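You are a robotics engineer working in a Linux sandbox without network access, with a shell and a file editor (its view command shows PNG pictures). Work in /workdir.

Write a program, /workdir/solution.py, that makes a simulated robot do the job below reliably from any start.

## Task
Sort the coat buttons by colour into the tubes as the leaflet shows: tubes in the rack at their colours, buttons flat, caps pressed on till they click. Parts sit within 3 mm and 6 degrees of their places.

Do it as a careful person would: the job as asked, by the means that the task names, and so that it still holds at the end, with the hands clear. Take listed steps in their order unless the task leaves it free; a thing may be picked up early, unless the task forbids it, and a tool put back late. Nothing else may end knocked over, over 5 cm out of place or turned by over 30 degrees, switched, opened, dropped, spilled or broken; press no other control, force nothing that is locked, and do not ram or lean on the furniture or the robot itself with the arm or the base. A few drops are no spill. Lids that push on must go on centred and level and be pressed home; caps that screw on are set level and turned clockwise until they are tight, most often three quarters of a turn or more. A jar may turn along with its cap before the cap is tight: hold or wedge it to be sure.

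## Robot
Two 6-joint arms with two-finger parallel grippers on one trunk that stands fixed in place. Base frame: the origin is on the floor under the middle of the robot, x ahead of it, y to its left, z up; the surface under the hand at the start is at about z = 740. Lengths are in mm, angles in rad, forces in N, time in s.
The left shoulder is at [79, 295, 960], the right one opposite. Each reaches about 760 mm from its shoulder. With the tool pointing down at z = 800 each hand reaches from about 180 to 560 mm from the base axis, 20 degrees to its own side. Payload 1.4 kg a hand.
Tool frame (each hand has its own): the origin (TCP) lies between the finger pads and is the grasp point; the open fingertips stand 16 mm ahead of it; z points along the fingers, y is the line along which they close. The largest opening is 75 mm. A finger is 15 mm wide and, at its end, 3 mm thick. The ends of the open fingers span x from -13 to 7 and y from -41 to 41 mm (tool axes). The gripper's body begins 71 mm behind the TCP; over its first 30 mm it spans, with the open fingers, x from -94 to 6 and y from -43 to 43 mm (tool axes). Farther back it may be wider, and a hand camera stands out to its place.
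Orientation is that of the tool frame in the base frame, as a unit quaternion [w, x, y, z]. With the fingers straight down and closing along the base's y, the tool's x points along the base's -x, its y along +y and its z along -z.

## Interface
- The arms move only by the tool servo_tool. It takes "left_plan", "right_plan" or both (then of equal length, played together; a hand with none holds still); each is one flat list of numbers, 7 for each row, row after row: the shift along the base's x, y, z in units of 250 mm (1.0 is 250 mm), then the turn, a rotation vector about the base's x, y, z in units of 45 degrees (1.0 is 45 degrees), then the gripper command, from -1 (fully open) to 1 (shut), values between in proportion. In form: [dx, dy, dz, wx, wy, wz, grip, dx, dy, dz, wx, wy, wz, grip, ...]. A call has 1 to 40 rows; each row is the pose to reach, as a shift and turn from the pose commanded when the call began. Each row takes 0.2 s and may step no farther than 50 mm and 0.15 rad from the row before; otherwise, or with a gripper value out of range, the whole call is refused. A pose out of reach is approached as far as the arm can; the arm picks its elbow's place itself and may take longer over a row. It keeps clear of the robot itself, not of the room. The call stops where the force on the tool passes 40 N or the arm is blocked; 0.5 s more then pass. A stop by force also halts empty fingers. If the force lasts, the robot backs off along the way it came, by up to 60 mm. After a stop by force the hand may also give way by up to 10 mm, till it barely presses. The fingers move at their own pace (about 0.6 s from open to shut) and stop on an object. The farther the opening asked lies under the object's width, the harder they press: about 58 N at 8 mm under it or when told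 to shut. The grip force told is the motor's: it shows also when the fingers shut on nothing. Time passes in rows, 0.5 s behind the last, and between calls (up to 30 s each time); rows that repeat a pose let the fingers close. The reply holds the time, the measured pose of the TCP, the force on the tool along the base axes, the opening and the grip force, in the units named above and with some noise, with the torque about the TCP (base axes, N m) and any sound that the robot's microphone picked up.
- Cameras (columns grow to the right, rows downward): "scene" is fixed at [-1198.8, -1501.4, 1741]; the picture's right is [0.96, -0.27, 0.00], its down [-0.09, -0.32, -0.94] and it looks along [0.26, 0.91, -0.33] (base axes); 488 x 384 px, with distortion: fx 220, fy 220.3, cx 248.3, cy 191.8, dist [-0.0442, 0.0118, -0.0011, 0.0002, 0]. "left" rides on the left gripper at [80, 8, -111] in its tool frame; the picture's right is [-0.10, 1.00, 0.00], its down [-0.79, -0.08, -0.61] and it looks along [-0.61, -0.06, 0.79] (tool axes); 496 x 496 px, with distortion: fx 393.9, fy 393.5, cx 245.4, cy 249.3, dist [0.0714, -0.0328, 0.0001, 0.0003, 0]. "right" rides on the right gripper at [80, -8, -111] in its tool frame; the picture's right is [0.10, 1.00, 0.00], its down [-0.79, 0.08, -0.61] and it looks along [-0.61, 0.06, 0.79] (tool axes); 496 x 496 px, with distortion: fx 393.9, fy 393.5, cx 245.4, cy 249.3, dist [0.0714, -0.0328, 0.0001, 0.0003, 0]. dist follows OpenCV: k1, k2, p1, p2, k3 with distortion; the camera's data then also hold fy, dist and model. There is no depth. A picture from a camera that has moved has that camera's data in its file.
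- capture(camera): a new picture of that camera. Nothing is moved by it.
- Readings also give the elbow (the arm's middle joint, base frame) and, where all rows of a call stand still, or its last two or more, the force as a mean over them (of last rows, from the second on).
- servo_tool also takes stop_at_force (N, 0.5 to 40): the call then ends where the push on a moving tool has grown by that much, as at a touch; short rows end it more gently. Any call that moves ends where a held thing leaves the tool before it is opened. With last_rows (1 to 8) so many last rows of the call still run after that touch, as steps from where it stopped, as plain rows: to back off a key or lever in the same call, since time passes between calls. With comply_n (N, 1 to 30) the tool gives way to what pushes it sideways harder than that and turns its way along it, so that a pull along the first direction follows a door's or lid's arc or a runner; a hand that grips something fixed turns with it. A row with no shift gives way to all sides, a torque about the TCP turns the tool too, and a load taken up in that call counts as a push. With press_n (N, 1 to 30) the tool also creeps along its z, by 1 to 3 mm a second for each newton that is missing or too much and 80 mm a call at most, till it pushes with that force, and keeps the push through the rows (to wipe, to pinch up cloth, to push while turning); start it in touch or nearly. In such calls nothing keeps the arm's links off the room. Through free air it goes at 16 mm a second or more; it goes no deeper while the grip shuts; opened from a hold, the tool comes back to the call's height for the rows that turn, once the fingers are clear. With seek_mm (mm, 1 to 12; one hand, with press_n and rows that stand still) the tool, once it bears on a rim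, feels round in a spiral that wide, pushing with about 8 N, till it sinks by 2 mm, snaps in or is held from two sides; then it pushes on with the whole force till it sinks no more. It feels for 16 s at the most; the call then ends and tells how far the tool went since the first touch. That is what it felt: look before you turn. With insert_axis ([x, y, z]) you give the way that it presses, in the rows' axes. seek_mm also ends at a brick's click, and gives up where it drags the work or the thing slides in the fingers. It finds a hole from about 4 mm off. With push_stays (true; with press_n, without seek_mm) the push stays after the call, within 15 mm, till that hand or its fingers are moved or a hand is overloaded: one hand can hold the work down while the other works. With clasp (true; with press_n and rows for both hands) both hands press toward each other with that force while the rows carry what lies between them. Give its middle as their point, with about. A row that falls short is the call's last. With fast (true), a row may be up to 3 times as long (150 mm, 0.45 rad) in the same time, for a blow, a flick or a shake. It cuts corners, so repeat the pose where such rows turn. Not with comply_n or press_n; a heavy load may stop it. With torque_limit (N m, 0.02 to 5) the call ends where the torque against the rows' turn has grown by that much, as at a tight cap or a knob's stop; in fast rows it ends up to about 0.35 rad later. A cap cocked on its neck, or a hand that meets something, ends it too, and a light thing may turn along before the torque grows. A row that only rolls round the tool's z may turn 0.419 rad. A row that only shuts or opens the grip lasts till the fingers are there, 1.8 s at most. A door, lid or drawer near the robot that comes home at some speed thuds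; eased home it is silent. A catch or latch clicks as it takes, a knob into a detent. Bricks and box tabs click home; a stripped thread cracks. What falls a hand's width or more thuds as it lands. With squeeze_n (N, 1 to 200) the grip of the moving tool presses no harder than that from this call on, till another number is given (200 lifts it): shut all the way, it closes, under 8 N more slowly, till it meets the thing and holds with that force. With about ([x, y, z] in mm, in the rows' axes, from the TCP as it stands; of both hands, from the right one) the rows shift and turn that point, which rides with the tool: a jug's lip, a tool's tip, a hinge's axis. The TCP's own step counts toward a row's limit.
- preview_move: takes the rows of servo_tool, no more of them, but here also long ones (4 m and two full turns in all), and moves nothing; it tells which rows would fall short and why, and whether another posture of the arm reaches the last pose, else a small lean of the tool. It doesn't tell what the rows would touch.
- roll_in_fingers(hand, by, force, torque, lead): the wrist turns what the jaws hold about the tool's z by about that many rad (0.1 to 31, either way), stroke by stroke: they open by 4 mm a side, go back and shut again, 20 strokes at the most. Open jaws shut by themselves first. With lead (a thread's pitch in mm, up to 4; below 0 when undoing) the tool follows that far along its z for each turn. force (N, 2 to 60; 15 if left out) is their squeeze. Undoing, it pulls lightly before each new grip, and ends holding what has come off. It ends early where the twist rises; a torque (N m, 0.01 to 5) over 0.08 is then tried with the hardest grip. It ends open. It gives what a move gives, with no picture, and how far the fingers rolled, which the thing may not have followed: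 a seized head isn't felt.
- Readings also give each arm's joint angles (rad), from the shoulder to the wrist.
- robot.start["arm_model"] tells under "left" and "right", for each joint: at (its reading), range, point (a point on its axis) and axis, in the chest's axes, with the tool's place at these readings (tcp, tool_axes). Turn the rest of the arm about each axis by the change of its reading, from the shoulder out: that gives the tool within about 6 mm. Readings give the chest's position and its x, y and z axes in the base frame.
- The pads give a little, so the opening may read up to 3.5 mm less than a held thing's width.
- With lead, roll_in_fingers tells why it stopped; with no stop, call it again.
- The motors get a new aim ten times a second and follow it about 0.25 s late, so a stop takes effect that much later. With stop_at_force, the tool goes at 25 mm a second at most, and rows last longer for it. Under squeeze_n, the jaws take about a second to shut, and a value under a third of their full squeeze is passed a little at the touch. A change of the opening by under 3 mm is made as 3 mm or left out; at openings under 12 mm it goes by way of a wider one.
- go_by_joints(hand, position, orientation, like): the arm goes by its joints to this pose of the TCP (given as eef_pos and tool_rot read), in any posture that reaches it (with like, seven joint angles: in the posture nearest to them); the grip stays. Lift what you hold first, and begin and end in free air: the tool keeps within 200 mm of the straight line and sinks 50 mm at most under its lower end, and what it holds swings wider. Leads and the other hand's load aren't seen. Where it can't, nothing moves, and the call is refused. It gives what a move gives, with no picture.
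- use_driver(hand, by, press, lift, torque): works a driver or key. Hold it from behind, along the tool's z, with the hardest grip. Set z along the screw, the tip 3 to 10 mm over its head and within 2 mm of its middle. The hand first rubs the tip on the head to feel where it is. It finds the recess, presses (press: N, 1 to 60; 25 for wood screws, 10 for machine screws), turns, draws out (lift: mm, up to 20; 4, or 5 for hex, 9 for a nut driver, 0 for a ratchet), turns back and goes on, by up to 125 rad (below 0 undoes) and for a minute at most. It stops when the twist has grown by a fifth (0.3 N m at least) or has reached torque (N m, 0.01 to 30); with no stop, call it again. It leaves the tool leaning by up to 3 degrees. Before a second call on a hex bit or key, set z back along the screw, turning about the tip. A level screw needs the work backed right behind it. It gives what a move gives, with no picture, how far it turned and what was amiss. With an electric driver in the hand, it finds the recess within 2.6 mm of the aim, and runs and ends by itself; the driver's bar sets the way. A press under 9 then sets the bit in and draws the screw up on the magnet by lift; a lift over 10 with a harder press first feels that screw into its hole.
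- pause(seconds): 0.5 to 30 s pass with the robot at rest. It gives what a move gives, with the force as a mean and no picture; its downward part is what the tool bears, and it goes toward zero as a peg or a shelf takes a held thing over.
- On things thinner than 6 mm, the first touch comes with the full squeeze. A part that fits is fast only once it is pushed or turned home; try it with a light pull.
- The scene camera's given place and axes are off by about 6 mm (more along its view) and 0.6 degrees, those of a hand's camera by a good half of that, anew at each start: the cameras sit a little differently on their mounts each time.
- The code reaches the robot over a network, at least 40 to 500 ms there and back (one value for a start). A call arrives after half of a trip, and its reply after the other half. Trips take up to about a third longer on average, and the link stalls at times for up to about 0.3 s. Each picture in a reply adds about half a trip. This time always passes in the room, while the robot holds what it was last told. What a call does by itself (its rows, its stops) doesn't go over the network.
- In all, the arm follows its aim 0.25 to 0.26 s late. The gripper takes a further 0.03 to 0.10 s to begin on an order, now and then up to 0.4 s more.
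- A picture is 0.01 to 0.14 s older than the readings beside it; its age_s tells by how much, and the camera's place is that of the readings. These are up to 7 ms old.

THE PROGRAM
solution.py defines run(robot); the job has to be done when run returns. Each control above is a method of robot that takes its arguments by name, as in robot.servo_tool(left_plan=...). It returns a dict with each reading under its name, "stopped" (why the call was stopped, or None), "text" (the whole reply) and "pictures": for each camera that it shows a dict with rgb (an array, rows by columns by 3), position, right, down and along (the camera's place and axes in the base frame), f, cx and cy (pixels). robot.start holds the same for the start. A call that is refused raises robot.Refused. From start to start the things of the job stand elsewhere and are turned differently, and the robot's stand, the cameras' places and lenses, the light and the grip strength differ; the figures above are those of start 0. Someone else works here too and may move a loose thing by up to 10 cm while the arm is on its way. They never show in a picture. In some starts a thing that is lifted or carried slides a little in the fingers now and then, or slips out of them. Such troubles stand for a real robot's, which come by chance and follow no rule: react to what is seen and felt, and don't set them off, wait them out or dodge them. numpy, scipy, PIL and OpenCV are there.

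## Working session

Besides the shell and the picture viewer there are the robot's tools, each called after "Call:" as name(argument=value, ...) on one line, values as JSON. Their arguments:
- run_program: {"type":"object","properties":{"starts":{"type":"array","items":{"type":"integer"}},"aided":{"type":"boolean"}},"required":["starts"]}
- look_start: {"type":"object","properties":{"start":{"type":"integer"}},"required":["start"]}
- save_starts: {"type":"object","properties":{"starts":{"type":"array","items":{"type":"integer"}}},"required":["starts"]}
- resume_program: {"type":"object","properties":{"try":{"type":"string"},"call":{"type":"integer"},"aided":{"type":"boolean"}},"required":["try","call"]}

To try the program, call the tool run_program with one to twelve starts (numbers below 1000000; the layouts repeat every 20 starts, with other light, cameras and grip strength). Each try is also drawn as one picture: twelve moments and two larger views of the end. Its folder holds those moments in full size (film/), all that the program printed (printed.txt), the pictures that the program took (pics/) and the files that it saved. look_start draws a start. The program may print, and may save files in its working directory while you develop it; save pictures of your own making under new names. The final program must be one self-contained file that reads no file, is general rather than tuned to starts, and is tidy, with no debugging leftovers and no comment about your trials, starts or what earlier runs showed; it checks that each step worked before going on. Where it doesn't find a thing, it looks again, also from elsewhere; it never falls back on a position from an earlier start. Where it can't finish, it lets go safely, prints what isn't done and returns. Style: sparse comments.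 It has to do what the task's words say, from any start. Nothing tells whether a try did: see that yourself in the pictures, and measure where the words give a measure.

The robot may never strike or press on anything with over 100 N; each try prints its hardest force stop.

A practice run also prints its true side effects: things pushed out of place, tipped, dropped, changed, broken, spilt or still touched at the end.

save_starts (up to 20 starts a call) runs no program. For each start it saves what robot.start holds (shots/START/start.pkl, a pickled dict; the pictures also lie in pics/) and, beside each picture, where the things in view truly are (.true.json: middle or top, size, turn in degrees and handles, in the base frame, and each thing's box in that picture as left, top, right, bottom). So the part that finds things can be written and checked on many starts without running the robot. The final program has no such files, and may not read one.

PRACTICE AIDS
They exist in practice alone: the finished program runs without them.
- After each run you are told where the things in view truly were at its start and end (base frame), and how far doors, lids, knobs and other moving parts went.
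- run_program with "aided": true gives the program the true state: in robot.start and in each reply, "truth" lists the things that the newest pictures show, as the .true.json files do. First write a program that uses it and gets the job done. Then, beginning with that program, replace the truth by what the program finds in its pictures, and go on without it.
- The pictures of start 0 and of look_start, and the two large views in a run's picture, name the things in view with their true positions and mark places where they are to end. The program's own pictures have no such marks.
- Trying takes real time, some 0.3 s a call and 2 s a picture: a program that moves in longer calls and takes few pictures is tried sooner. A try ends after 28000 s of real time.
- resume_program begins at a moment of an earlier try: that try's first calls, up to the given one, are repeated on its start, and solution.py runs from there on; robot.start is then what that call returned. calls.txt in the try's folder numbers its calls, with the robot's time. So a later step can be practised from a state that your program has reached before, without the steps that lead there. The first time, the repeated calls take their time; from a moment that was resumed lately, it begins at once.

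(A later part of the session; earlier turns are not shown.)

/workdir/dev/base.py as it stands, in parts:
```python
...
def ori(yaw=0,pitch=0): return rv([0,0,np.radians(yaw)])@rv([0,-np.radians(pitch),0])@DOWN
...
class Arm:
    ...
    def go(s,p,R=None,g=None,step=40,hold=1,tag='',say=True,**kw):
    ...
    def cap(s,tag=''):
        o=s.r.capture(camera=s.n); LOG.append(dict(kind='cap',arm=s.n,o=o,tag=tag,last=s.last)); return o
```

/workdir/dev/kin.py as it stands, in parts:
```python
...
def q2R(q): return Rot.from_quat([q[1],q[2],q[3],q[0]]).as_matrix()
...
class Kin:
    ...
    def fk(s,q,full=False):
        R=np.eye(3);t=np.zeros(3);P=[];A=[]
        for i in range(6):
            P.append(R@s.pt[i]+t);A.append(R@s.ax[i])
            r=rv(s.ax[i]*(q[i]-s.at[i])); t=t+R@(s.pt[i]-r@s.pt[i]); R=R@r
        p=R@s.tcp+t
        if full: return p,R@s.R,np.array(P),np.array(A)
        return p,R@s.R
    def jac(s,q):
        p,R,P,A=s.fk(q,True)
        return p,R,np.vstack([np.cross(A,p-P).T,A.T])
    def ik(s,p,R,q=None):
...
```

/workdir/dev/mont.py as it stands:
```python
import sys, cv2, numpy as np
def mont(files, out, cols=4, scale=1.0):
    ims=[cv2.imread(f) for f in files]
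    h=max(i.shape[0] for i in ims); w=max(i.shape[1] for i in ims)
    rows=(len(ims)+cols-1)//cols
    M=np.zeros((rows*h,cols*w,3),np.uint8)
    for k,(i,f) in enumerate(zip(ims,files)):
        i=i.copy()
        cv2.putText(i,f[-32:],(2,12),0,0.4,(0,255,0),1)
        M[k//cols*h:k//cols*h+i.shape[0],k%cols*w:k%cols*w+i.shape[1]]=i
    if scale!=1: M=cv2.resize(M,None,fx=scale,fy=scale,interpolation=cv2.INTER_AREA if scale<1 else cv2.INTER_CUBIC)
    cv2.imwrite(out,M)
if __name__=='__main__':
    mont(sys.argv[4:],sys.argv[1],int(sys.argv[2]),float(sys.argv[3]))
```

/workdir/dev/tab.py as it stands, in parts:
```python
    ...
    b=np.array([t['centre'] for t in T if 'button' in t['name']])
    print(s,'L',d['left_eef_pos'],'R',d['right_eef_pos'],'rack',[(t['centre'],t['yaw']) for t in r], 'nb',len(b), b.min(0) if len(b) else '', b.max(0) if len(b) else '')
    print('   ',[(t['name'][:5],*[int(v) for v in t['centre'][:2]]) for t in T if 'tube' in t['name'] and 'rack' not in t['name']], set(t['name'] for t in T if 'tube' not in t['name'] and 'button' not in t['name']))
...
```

View /workdir/dev/m0.png

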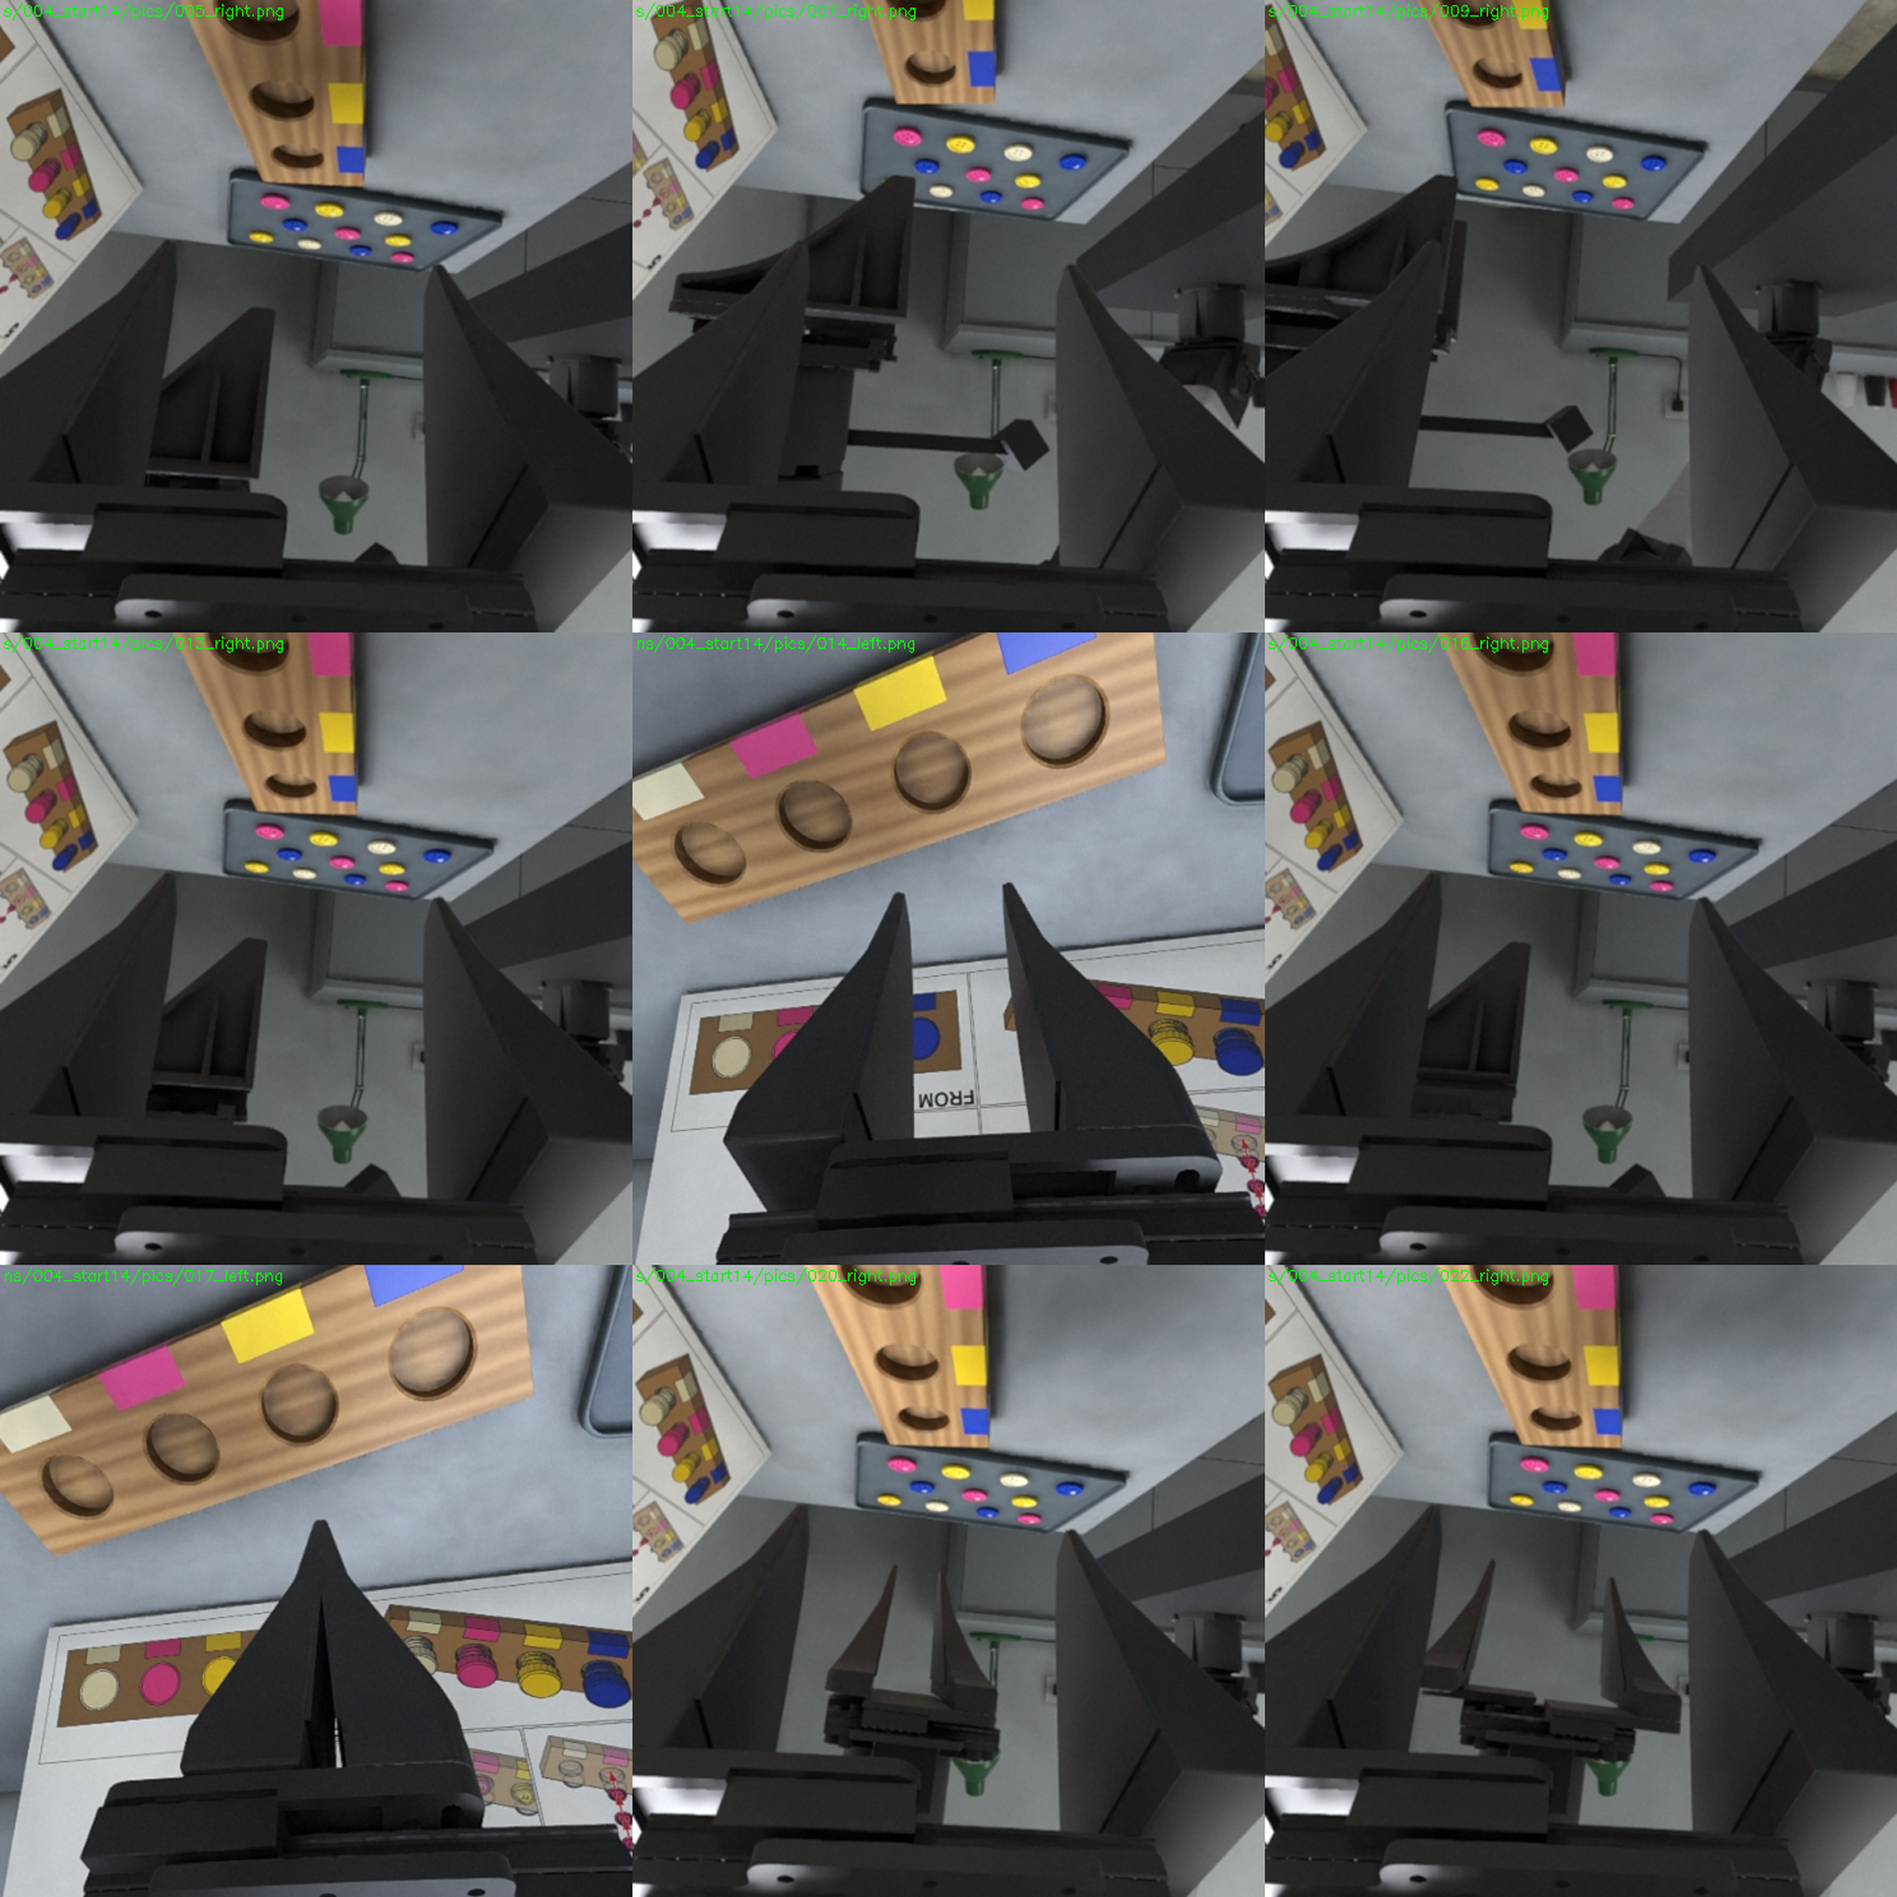

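```bash
cd /workdir; head -14 runs/004_start14/printed.txt; cat > dev/fr.py <<'E'
import sys; sys.path.insert(0,'dev')
from kin import *
import matplotlib; matplotlib.use('Agg'); import matplotlib.pyplot as plt
LOG=pickle.load(open(sys.argv[1]+'/log.pkl','rb'))
K=Kin(LOG[0]['o'],'right')
S=[e for e in LOG if e['kind']=='go' and e['tag'].startswith('step')]
qc=np.array([K.ik(e['p'],e['R']) for e in S]); qm=np.array([np.array(e['o']['right_joint angles'])[J] for e in S])
qp=np.array([K.ik(np.array(e['o']['right_eef_pos']),q2R(e['o']['right_tool_rot'])) for e in S])
fig,ax=plt.subplots(9,1,figsize=(16,18))
for i in range(6):
    ax[i].plot(1000*(qc[:,i]-qc[0,i]),'.-');ax[i].plot(1000*(qm[:,i]-qc[0,i]),'.-');ax[i].plot(1000*(qp[:,i]-qc[0,i]),'g.');ax[i].grid()
for i in range(3):
    ax[6+i].plot([e['p'][i] for e in S],'.-');ax[6+i].plot([e['o']['right_eef_pos'][i] for e in S],'.-');ax[6+i].grid()
plt.tight_layout();plt.savefig('dev/m0.png',dpi=80)
E
python3 dev/fr.py runs/004_start14
```

```text
go right [ 330 -150  930] -> [1.9 0.1 0.3] [-0.67  0.52 -0.38] None [2.5, 1.0, -0.2] 75.0
go left [400  70 900] -> [-0.2 -0.9  4.8] [-0.69 -0.8  -0.34] None [-4.7, 3.7, -0.8] 75.0
go right [380 -80 910] -> [2.3 0.8 0.5] [-0.36 -0.76 -0.49] None [-3.4, 0.0, -0.5] 75.0
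go right [380 -80 990] -> [ 1.9 -0.8 -7.1] [-0.98  0.52 -0.4 ] None [-0.1, 0.8, -0.3] 75.0
go right [ 330 -100  990] -> [ 1.8 -2.8 -2.6] [-0.98  0.37 -0.46] None [3.4, -0.1, 0.9] 75.0
go right [380 -80 910] -> [-0.1 -4.7  4.9] [-0.39 -0.13 -0.32] None [-0.8, -0.7, 2.0] 75.0
go left [400  70 900] -> [-0.2 -1.1  4.5] [-0.46 -0.46  0.  ] None [-0.5, 1.1, 0.6] 28.2
go left [400  70 900] -> [-0.3 -1.   4.4] [-0.46 -0.46  0.  ] None [-2.1, 1.0, -0.2] 0.0
go left [380 100 900] -> [ 0.2  2.5 -5.2] [0.65 1.13 0.65] None [2.6, -1.5, -0.3] 27.9
go left [380 100 900] -> [-1.1  2.3 -5.2] [0.57 0.89 0.49] None [1.8, -1.5, 1.0] 74.7
go left [300 300 950] -> [ 5.2 -1.2 -0.9] [ 0.23 -0.69 -0.92] None [2.0, -0.5, 0.5] 74.7
go right [ 450. -100.  850.] -> [-0.7  0.   2.5] [ 0.6  -0.78  0.54] None [-3.2, -2.3, -0.6] 75.0
go right [ 452. -100.  850.] -> [-0.4  1.   2.4] [ 0.6  -0.78  0.54] None [-3.0, -0.7, -0.4] 75.0
go right [ 454. -100.  850.] -> [-0.6  0.8  2.6] [ 0.6  -0.78  0.54] None [-4.0, -1.4, 0.5] 75.0Traceback (most recent call last):
  File "/workdir/dev/fr.py", line 3, in <module>
    import matplotlib; matplotlib.use('Agg'); import matplotlib.pyplot as plt
    ^^^^^^^^^^^^^^^^^
ModuleNotFoundError: No module named 'matplotlib'
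```

View /workdir/dev/m0.png

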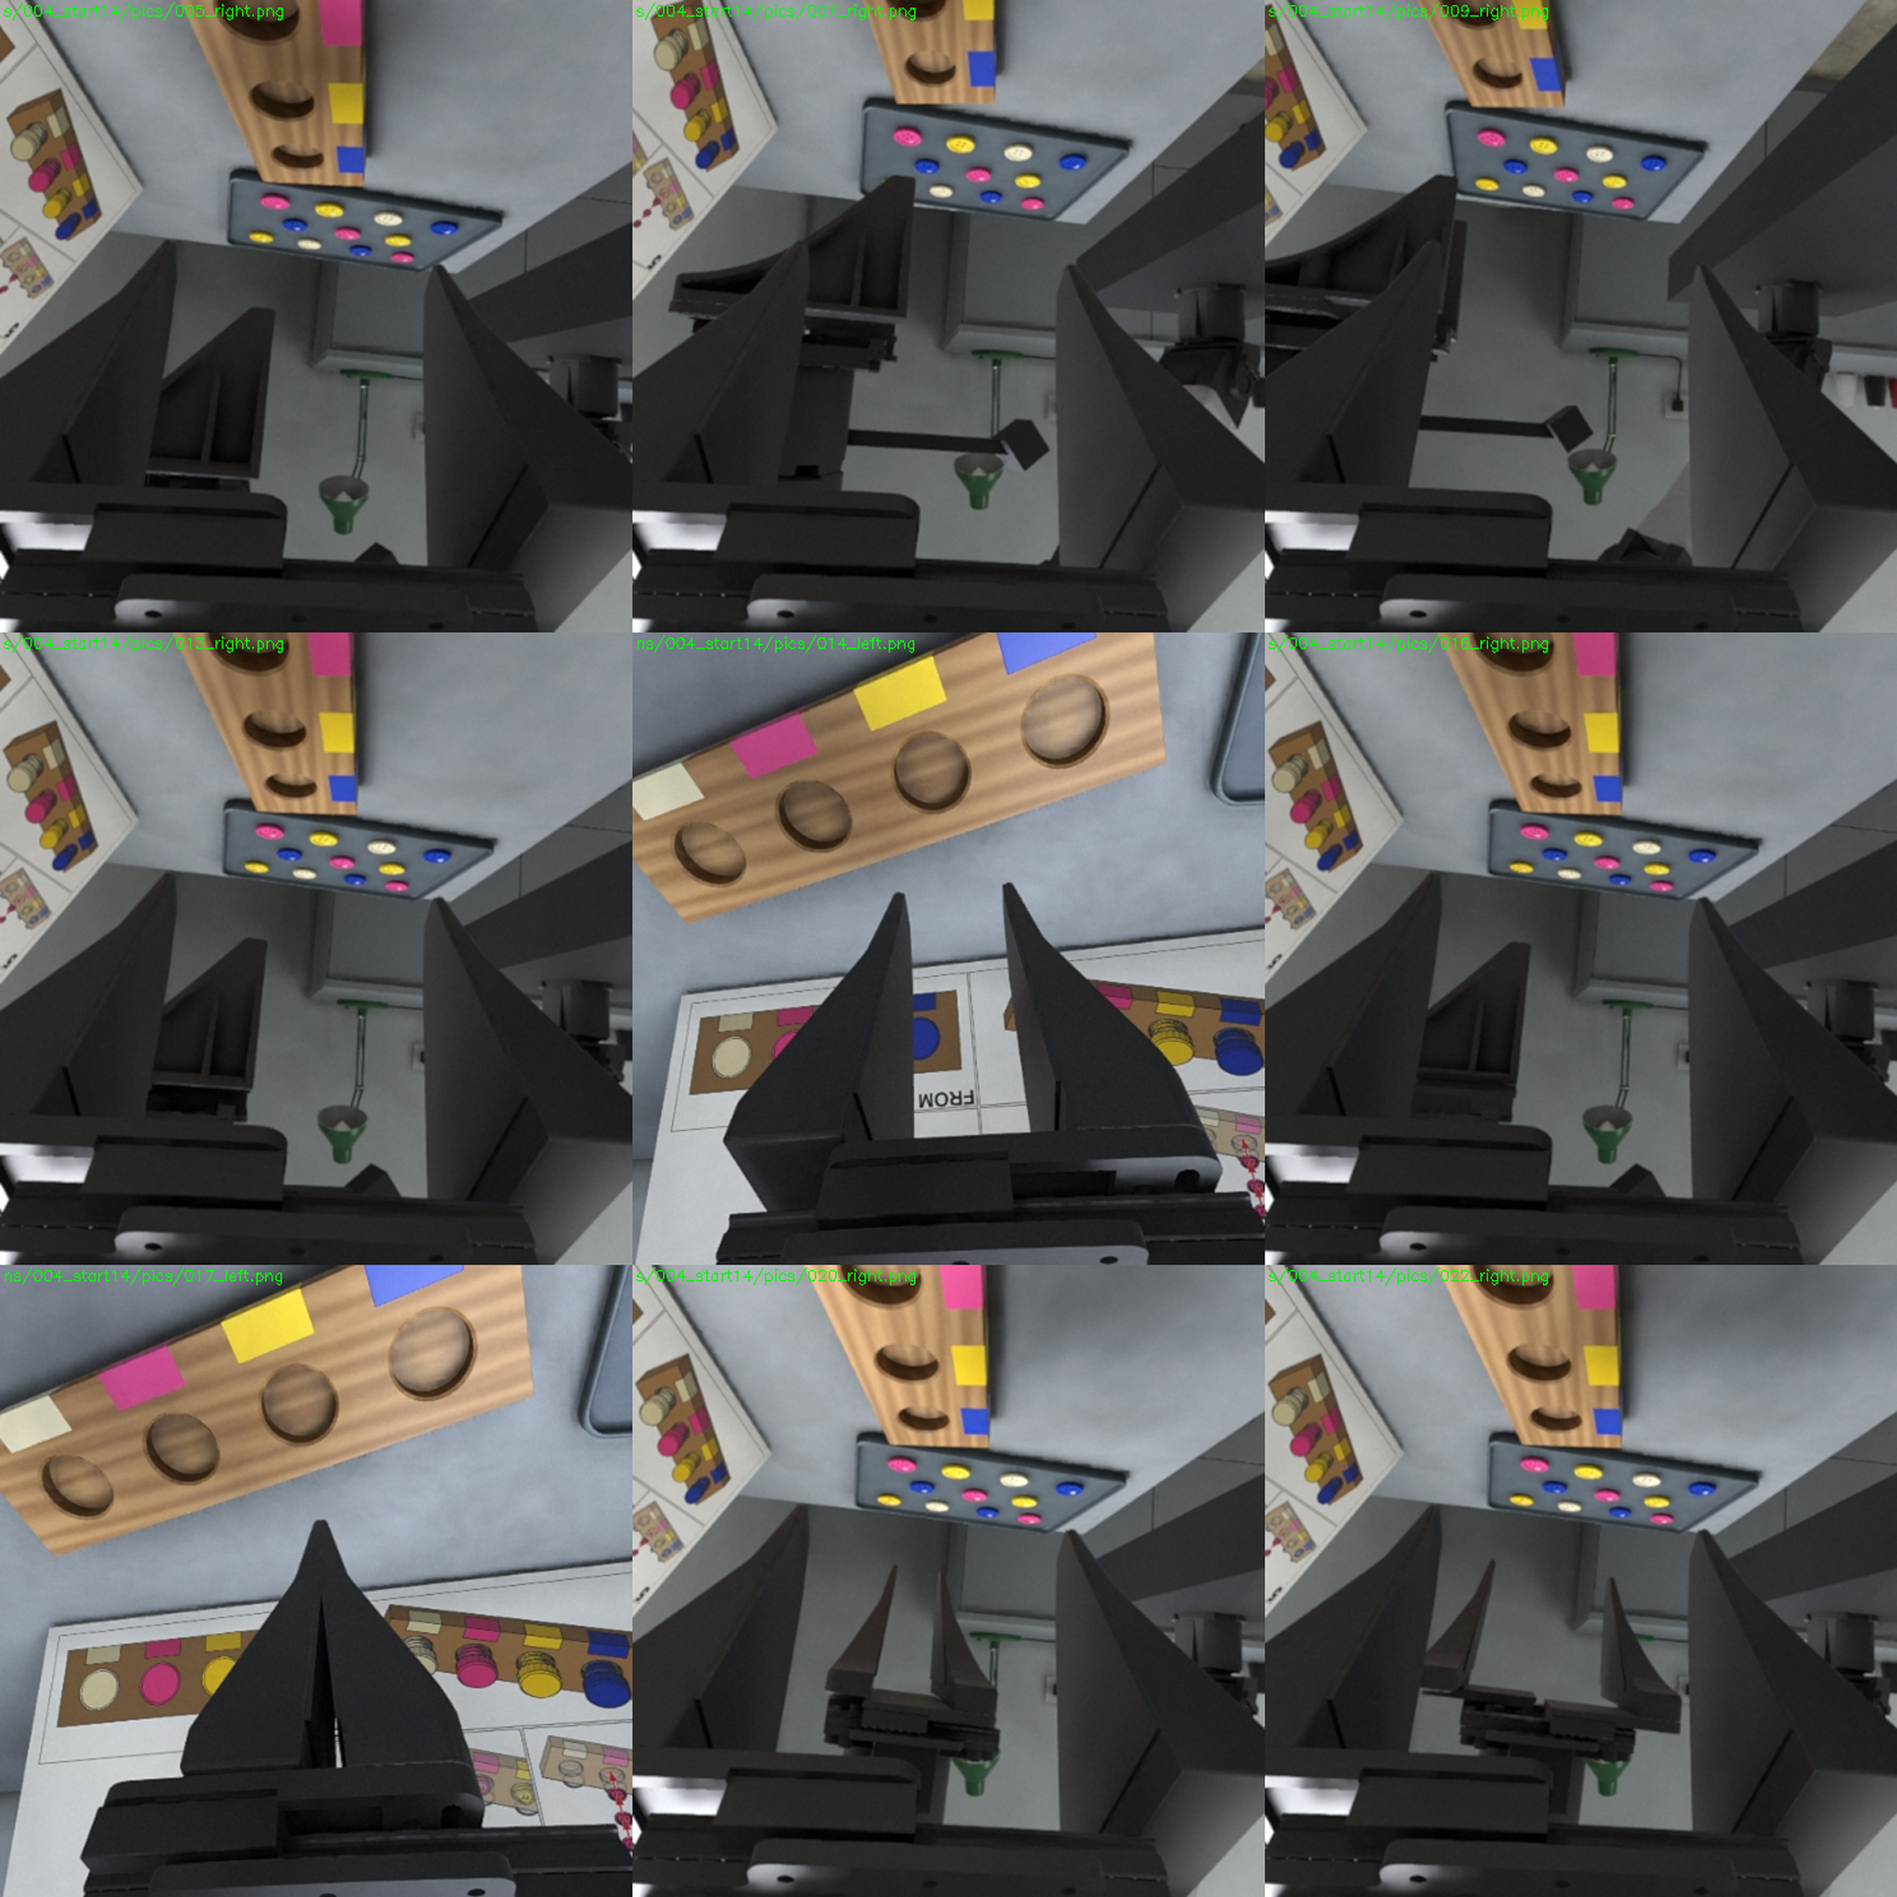

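```bash
cd /workdir; cat > dev/plot.py <<'E'
import numpy as np, cv2
def plot(panels,out,w=1100,h=130):
    ims=[]
    for name,series in panels:
        im=np.full((h,w,3),255,np.uint8); a=np.concatenate([np.asarray(s,float) for s in series]); lo,hi=np.nanmin(a),np.nanmax(a)+1e-9
        for s,c in zip(series,[(255,0,0),(0,0,255),(0,160,0),(0,0,0)]):
            s=np.asarray(s,float);P=np.c_[np.linspace(60,w-5,len(s)),h-5-(s-lo)/(hi-lo)*(h-10)].astype(np.int32)
            cv2.polylines(im,[P],False,c,1)
            for p in P: cv2.circle(im,tuple(int(v) for v in p),2,c,-1)
        cv2.putText(im,'%.1f'%hi,(0,12),0,0.4,0);cv2.putText(im,'%.1f'%lo,(0,h-4),0,0.4,0);cv2.putText(im,name,(0,h//2),0,0.4,0);im[-1]=0
        ims.append(im)
    cv2.imwrite(out,np.vstack(ims))
E
cat > dev/fr.py <<'E'
import sys; sys.path.insert(0,'dev')
from kin import *
from plot import plot
LOG=pickle.load(open(sys.argv[1]+'/log.pkl','rb'))
K=Kin(LOG[0]['o'],'right')
S=[e for e in LOG if e['kind']=='go' and e['tag'].startswith('step')]
qc=np.array([K.ik(e['p'],e['R']) for e in S]); qm=np.array([np.array(e['o']['right_joint angles'])[J] for e in S])
qp=np.array([K.ik(np.array(e['o']['right_eef_pos']),q2R(e['o']['right_tool_rot'])) for e in S])
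plot([('j%d'%i,[1000*(q[:,i]-qc[0,i]) for q in (qc,qm,qp)]) for i in range(6)]+[('xyz'[i],[[e['p'][i] for e in S],[e['o']['right_eef_pos'][i] for e in S]]) for i in range(3)],'dev/p0.png')
E
python3 dev/fr.py runs/004_start14
```

```text
(no output)
```

View /workdir/dev/p0.png

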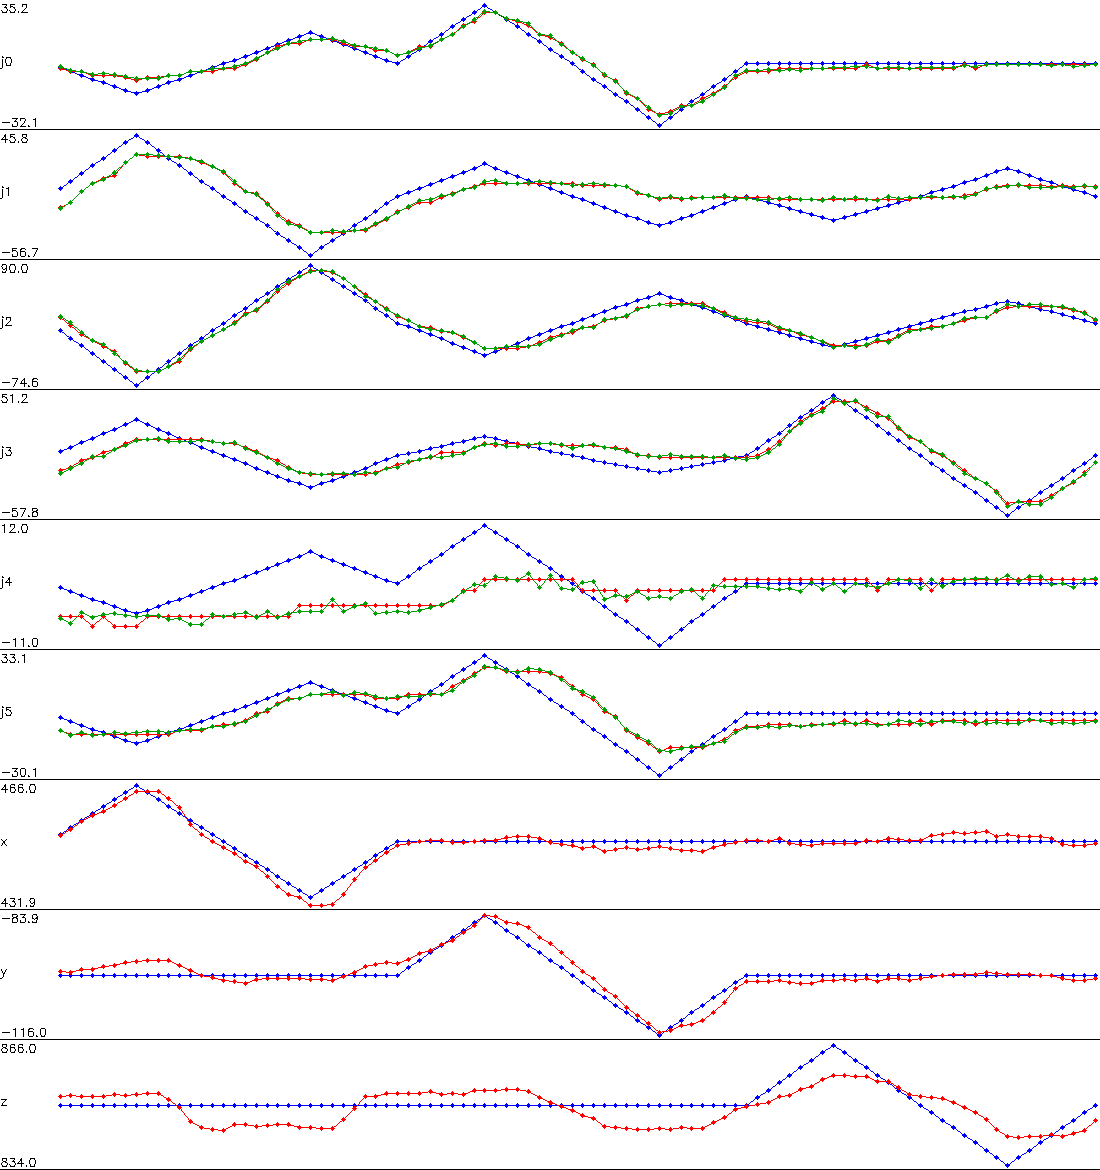

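```bash
cd /workdir; cat > dev/fr2.py <<'E'
import sys; sys.path.insert(0,'dev')
from kin import *
LOG=pickle.load(open(sys.argv[1]+'/log.pkl','rb'))
K=Kin(LOG[0]['o'],'right')
S=[e for e in LOG if e['kind']=='go' and e['tag'].startswith('step')]
qc=np.array([K.ik(e['p'],e['R']) for e in S]); qm=np.array([np.array(e['o']['right_joint angles'])[J] for e in S])
tau=[]
for e,q in zip(S,qm):
    p,R,Jm=K.jac(q); Jm[:3]/=1000
    tau.append(Jm.T@np.r_[e['o']['right_contact_force'],e['o']['right_wrist_torque']])
tau=np.array(tau)
for i in range(6):
    A=np.c_[qc[:,i]-qm[:,i],np.ones(len(S))]; x=np.linalg.lstsq(A,tau[:,i],rcond=None)[0]; print(i,x,np.std(A@x-tau[:,i]),np.std(tau[:,i]))
d=np.array([K.fk(q)[0]-e['o']['right_eef_pos'] for e,q in zip(S,qm)]); print(d.mean(0),d.std(0))
Lp=np.array([e['o']['left_eef_pos'] for e in S]); print(Lp.std(0), np.diff(Lp,axis=0).std(0)/1.41, Lp[::10])
print(np.array([e['o']['left_contact_force'] for e in S]).std(0))
print(np.diff([e['o']['t'] for e in S]).mean())
E
python3 dev/fr2.py runs/004_start14
```

```text
0 [-3.37298178e+01 -1.05991245e-02] 0.24419168947966793 0.2739468050406973
1 [6.4738493  0.06631876] 0.4815194897676848 0.48889849251703404
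2 [-8.34755200e+01  6.28516279e-02] 0.5952886404261621 1.0413677131625902
3 [48.3029571   0.07755329] 0.5178702139993067 0.7193954272479135
4 [-0.07909407 -0.01424791] 0.10658663677769371 0.10658736954360185
5 [-6.99223428 -0.00921411] 0.0392737132899801 0.06028822595161007
[ 0.04284476 -0.11787544  0.17284017] [0.29379303 0.30501955 0.30914823]
[0.57199927 0.09269663 0.33034467] [0.05663927 0.04173994 0.0312838 ] [[305.  298.9 949.1]
 [304.6 299.  948.9]
 [304.3 299.1 948.9]
 [304.1 299.3 948.9]
 [303.3 299.1 949.3]
 [303.4 299.  949.4]
 [303.4 299.1 949.6]
 [303.4 299.1 949.7]
 [303.2 299.2 949.7]
 [303.2 299.2 949.8]]
[1.01990551 0.47125258 0.64435314]
0.7684210526315788
```

```bash
cd /workdir; cat dev/base.py > solution.py; cat >> solution.py <<'E'
def run(robot):
    L=Arm(robot,'left');R=Arm(robot,'right')
    LOG.append(dict(kind='start',o=robot.start))
    rk=[t for t in robot.start['truth'] if t['name']=='tube rack'][0]; c=np.array(rk['centre'][:2]+[764.])
    rng=np.random.default_rng(1)
    L.go([250,330,980],ori(0,0),say=False);R.go([250,-330,980],ori(0,0),say=False)
    for A,sg in ((L,1),(R,-1)):
        n=0
        while n<13:
            th=rng.uniform(-15,38); dist=rng.uniform(170,330)
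            tgt=c+np.r_[rng.uniform(-30,30,2),0]
            hd=np.degrees(np.arctan2(tgt[1]-sg*300,tgt[0]-60))+rng.uniform(-50,50)
            Rt=ori(hd,th); a=np.radians(25); d=Rt@np.array([-np.sin(a),0,np.cos(a)])
            p=tgt-d*dist-Rt@np.array([80,8*sg,-111])
            q=A.K.ik(p,Rt)
            if q is None or q[2]<0.45 or p[2]<810 or np.abs(q[5])>1.8: continue
            A.go(p,Rt,g=1,hold=2,say=False);A.cap('rack');n+=1
        A.go([300,sg*300,950],ori(0,0),g=-1,say=False)
    pickle.dump(LOG,open('log.pkl','wb'))
E
```

```text
(no output)
```

Call:
run_program(starts=[14,4,7], aided=true)

```text
start 14: the program ran to its end; ended at 68 s after 56 calls; force stops 0; side effects: none; picture: runs/005_start14/film.png
truly, at the start (base frame, mm): tube rack middle [402.0, 24.0, 752.0], turned -78.0 degrees; blue-banded tube middle [360.0, -221.0, 763.0], turned -84.0 degrees; coat button middle [297.0, 365.0, 747.0], turned -40.0 degrees; coat button middle [380.0, 305.0, 747.0], turned -91.0 degrees; coat button middle [417.0, 359.0, 747.0], turned -49.0 degrees; coat button middle [265.0, 311.0, 747.0], turned -53.0 degrees; coat button middle [350.0, 249.0, 747.0], turned -12.0 degrees; pink-banded tube middle [432.0, -214.0, 763.0], turned -84.0 degrees; coat button middle [322.0, 309.0, 747.0], turned -49.0 degrees; coat button middle [403.0, 247.0, 747.0], turned -50.0 degrees; cream-banded tube middle [288.0, -228.0, 763.0], turned -84.0 degrees; coat button middle [359.0, 362.0, 747.0], turned -73.0 degrees; coat button middle [291.0, 252.0, 747.0], turned -94.0 degrees; tube cap middle [295.0, -299.0, 751.0], turned -84.0 degrees; tube cap middle [439.0, -285.0, 751.0], turned -84.0 degrees; tube cap middle [224.0, -306.0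, 751.0], turned -84.0 degrees
truly, at the end (base frame, mm): tube rack middle [402.0, 24.0, 752.0], turned -78.0 degrees; blue-banded tube middle [360.0, -221.0, 763.0], turned -84.0 degrees; yellow-banded tube middle [217.0, -236.0, 763.0], turned -84.0 degrees; pink-banded tube middle [432.0, -214.0, 763.0], turned -84.0 degrees; cream-banded tube middle [288.0, -228.0, 763.0], turned -84.0 degrees; tube cap middle [295.0, -299.0, 751.0], turned -84.0 degrees; tube cap middle [439.0, -285.0, 751.0], turned -84.0 degrees; tube cap middle [224.0, -306.0, 751.0], turned -84.0 degrees; tube cap middle [367.0, -292.0, 751.0], turned -84.0 degrees; coat button tray middle [323.0, 308.0, 746.0], turned -95.0 degrees; tube tray middle [328.0, -261.0, 746.0], turned -84.0 degrees; leaflet middle [631.0, 60.0, 873.0], turned -89.0 degrees

start 4: the program ran to its end; ended at 69 s after 56 calls; force stops 0; side effects: none; picture: runs/005_start4/film.png
truly, at the start (base frame, mm): tube rack middle [430.0, -35.0, 752.0], turned -120.0 degrees; blue-banded tube middle [555.0, -299.0, 763.0], turned -96.0 degrees; coat button middle [326.0, 304.0, 747.0], turned -29.0 degrees; coat button middle [420.0, 262.0, 747.0], turned -80.0 degrees; coat button middle [283.0, 189.0, 747.0], turned -81.0 degrees; yellow-banded tube middle [411.0, -285.0, 763.0], turned -96.0 degrees; coat button middle [445.0, 322.0, 747.0], turned -37.0 degrees; coat button middle [305.0, 246.0, 747.0], turned -42.0 degrees; coat button middle [400.0, 201.0, 747.0], turned -1.0 degrees; coat button middle [272.0, 299.0, 747.0], turned -27.0 degrees; coat button middle [361.0, 255.0, 747.0], turned -37.0 degrees; coat button middle [453.0, 209.0, 747.0], turned -39.0 degrees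; cream-banded tube middle [483.0, -292.0, 763.0], turned -96.0 degrees; coat button middle [387.0, 314.0, 747.0], turned -61.0 degrees; coat button middle [342.0, 192.0, 747.0], turned -83.0 degrees; tube cap middle [476.0, -362.0, 751.0], turned -96.0 degrees
truly, at the end (base frame, mm): tube rack middle [430.0, -35.0, 752.0], turned -120.0 degrees; blue-banded tube middle [555.0, -299.0, 763.0], turned -96.0 degrees; yellow-banded tube middle [411.0, -285.0, 763.0], turned -96.0 degrees; pink-banded tube middle [626.0, -306.0, 763.0], turned -96.0 degrees; cream-banded tube middle [483.0, -292.0, 763.0], turned -96.0 degrees; tube cap middle [476.0, -362.0, 751.0], turned -96.0 degrees; tube cap middle [619.0, -376.0, 751.0], turned -96.0 degrees; tube cap middle [404.0, -355.0, 751.0], turned -96.0 degrees; tube cap middle [548.0, -369.0, 751.0], turned -96.0 degrees; coat button tray middle [363.0, 254.0, 746.0], turned -84.0 degrees; tube tray middle [515.0, -331.0, 746.0], turned -96.0 degrees

start 7: the program ran to its end; ended at 81 s after 56 calls; force stops 0; side effects: none; picture: runs/005_start7/film.png
truly, at the start (base frame, mm): tube rack middle [359.0, 63.0, 752.0], turned 49.0 degrees; blue-banded tube middle [396.0, -165.0, 763.0], turned -91.0 degrees; coat button middle [348.0, 392.0, 747.0], turned -40.0 degrees; coat button middle [431.0, 332.0, 747.0], turned -91.0 degrees; coat button middle [283.0, 286.0, 747.0], turned -91.0 degrees; yellow-banded tube middle [252.0, -162.0, 763.0], turned -91.0 degrees; coat button middle [467.0, 387.0, 747.0], turned -48.0 degrees; coat button middle [316.0, 338.0, 747.0], turned -53.0 degrees; coat button middle [401.0, 276.0, 747.0], turned -12.0 degrees; pink-banded tube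 middle [468.0, -166.0, 763.0], turned -91.0 degrees; coat button middle [294.0, 397.0, 747.0], turned -38.0 degrees; coat button middle [373.0, 337.0, 747.0], turned -48.0 degrees; coat button middle [454.0, 274.0, 747.0], turned -50.0 degrees; cream-banded tube middle [324.0, -163.0, 763.0], turned -91.0 degrees; coat button middle [410.0, 390.0, 747.0], turned -72.0 degrees; coat button middle [342.0, 279.0, 747.0], turned -94.0 degrees
truly, at the end (base frame, mm): tube rack middle [359.0, 63.0, 752.0], turned 49.0 degrees; blue-banded tube middle [396.0, -165.0, 763.0], turned -91.0 degrees; yellow-banded tube middle [252.0, -162.0, 763.0], turned -91.0 degrees; pink-banded tube middle [468.0, -166.0, 763.0], turned -91.0 degrees; cream-banded tube middle [324.0, -163.0, 763.0], turned -91.0 degrees; tube cap middle [323.0, -234.0, 751.0], turned -91.0 degrees; tube cap middle [467.0, -237.0, 751.0], turned -91.0 degrees; tube cap middle [251.0, -233.0, 751.0], turned -91.0 degrees; tube cap middle [395.0, -236.0, 751.0], turned -91.0 degrees; coat button tray middle [374.0, 335.0, 746.0], turned -95.0 degrees; tube tray middle [360.0, -200.0, 746.0], turned -91.0 degrees; leaflet middle [642.0, 90.0, 873.0], turned -90.0 degrees
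```

```bash
cd /workdir; ls runs; python3 dev/mont.py dev/m0.png 7 0.45 $(ls runs/005*/pics/*.png | grep -v 000_)
```

```text
002_start1
003_start0
004_start14
005_start14
005_start4
005_start7
```

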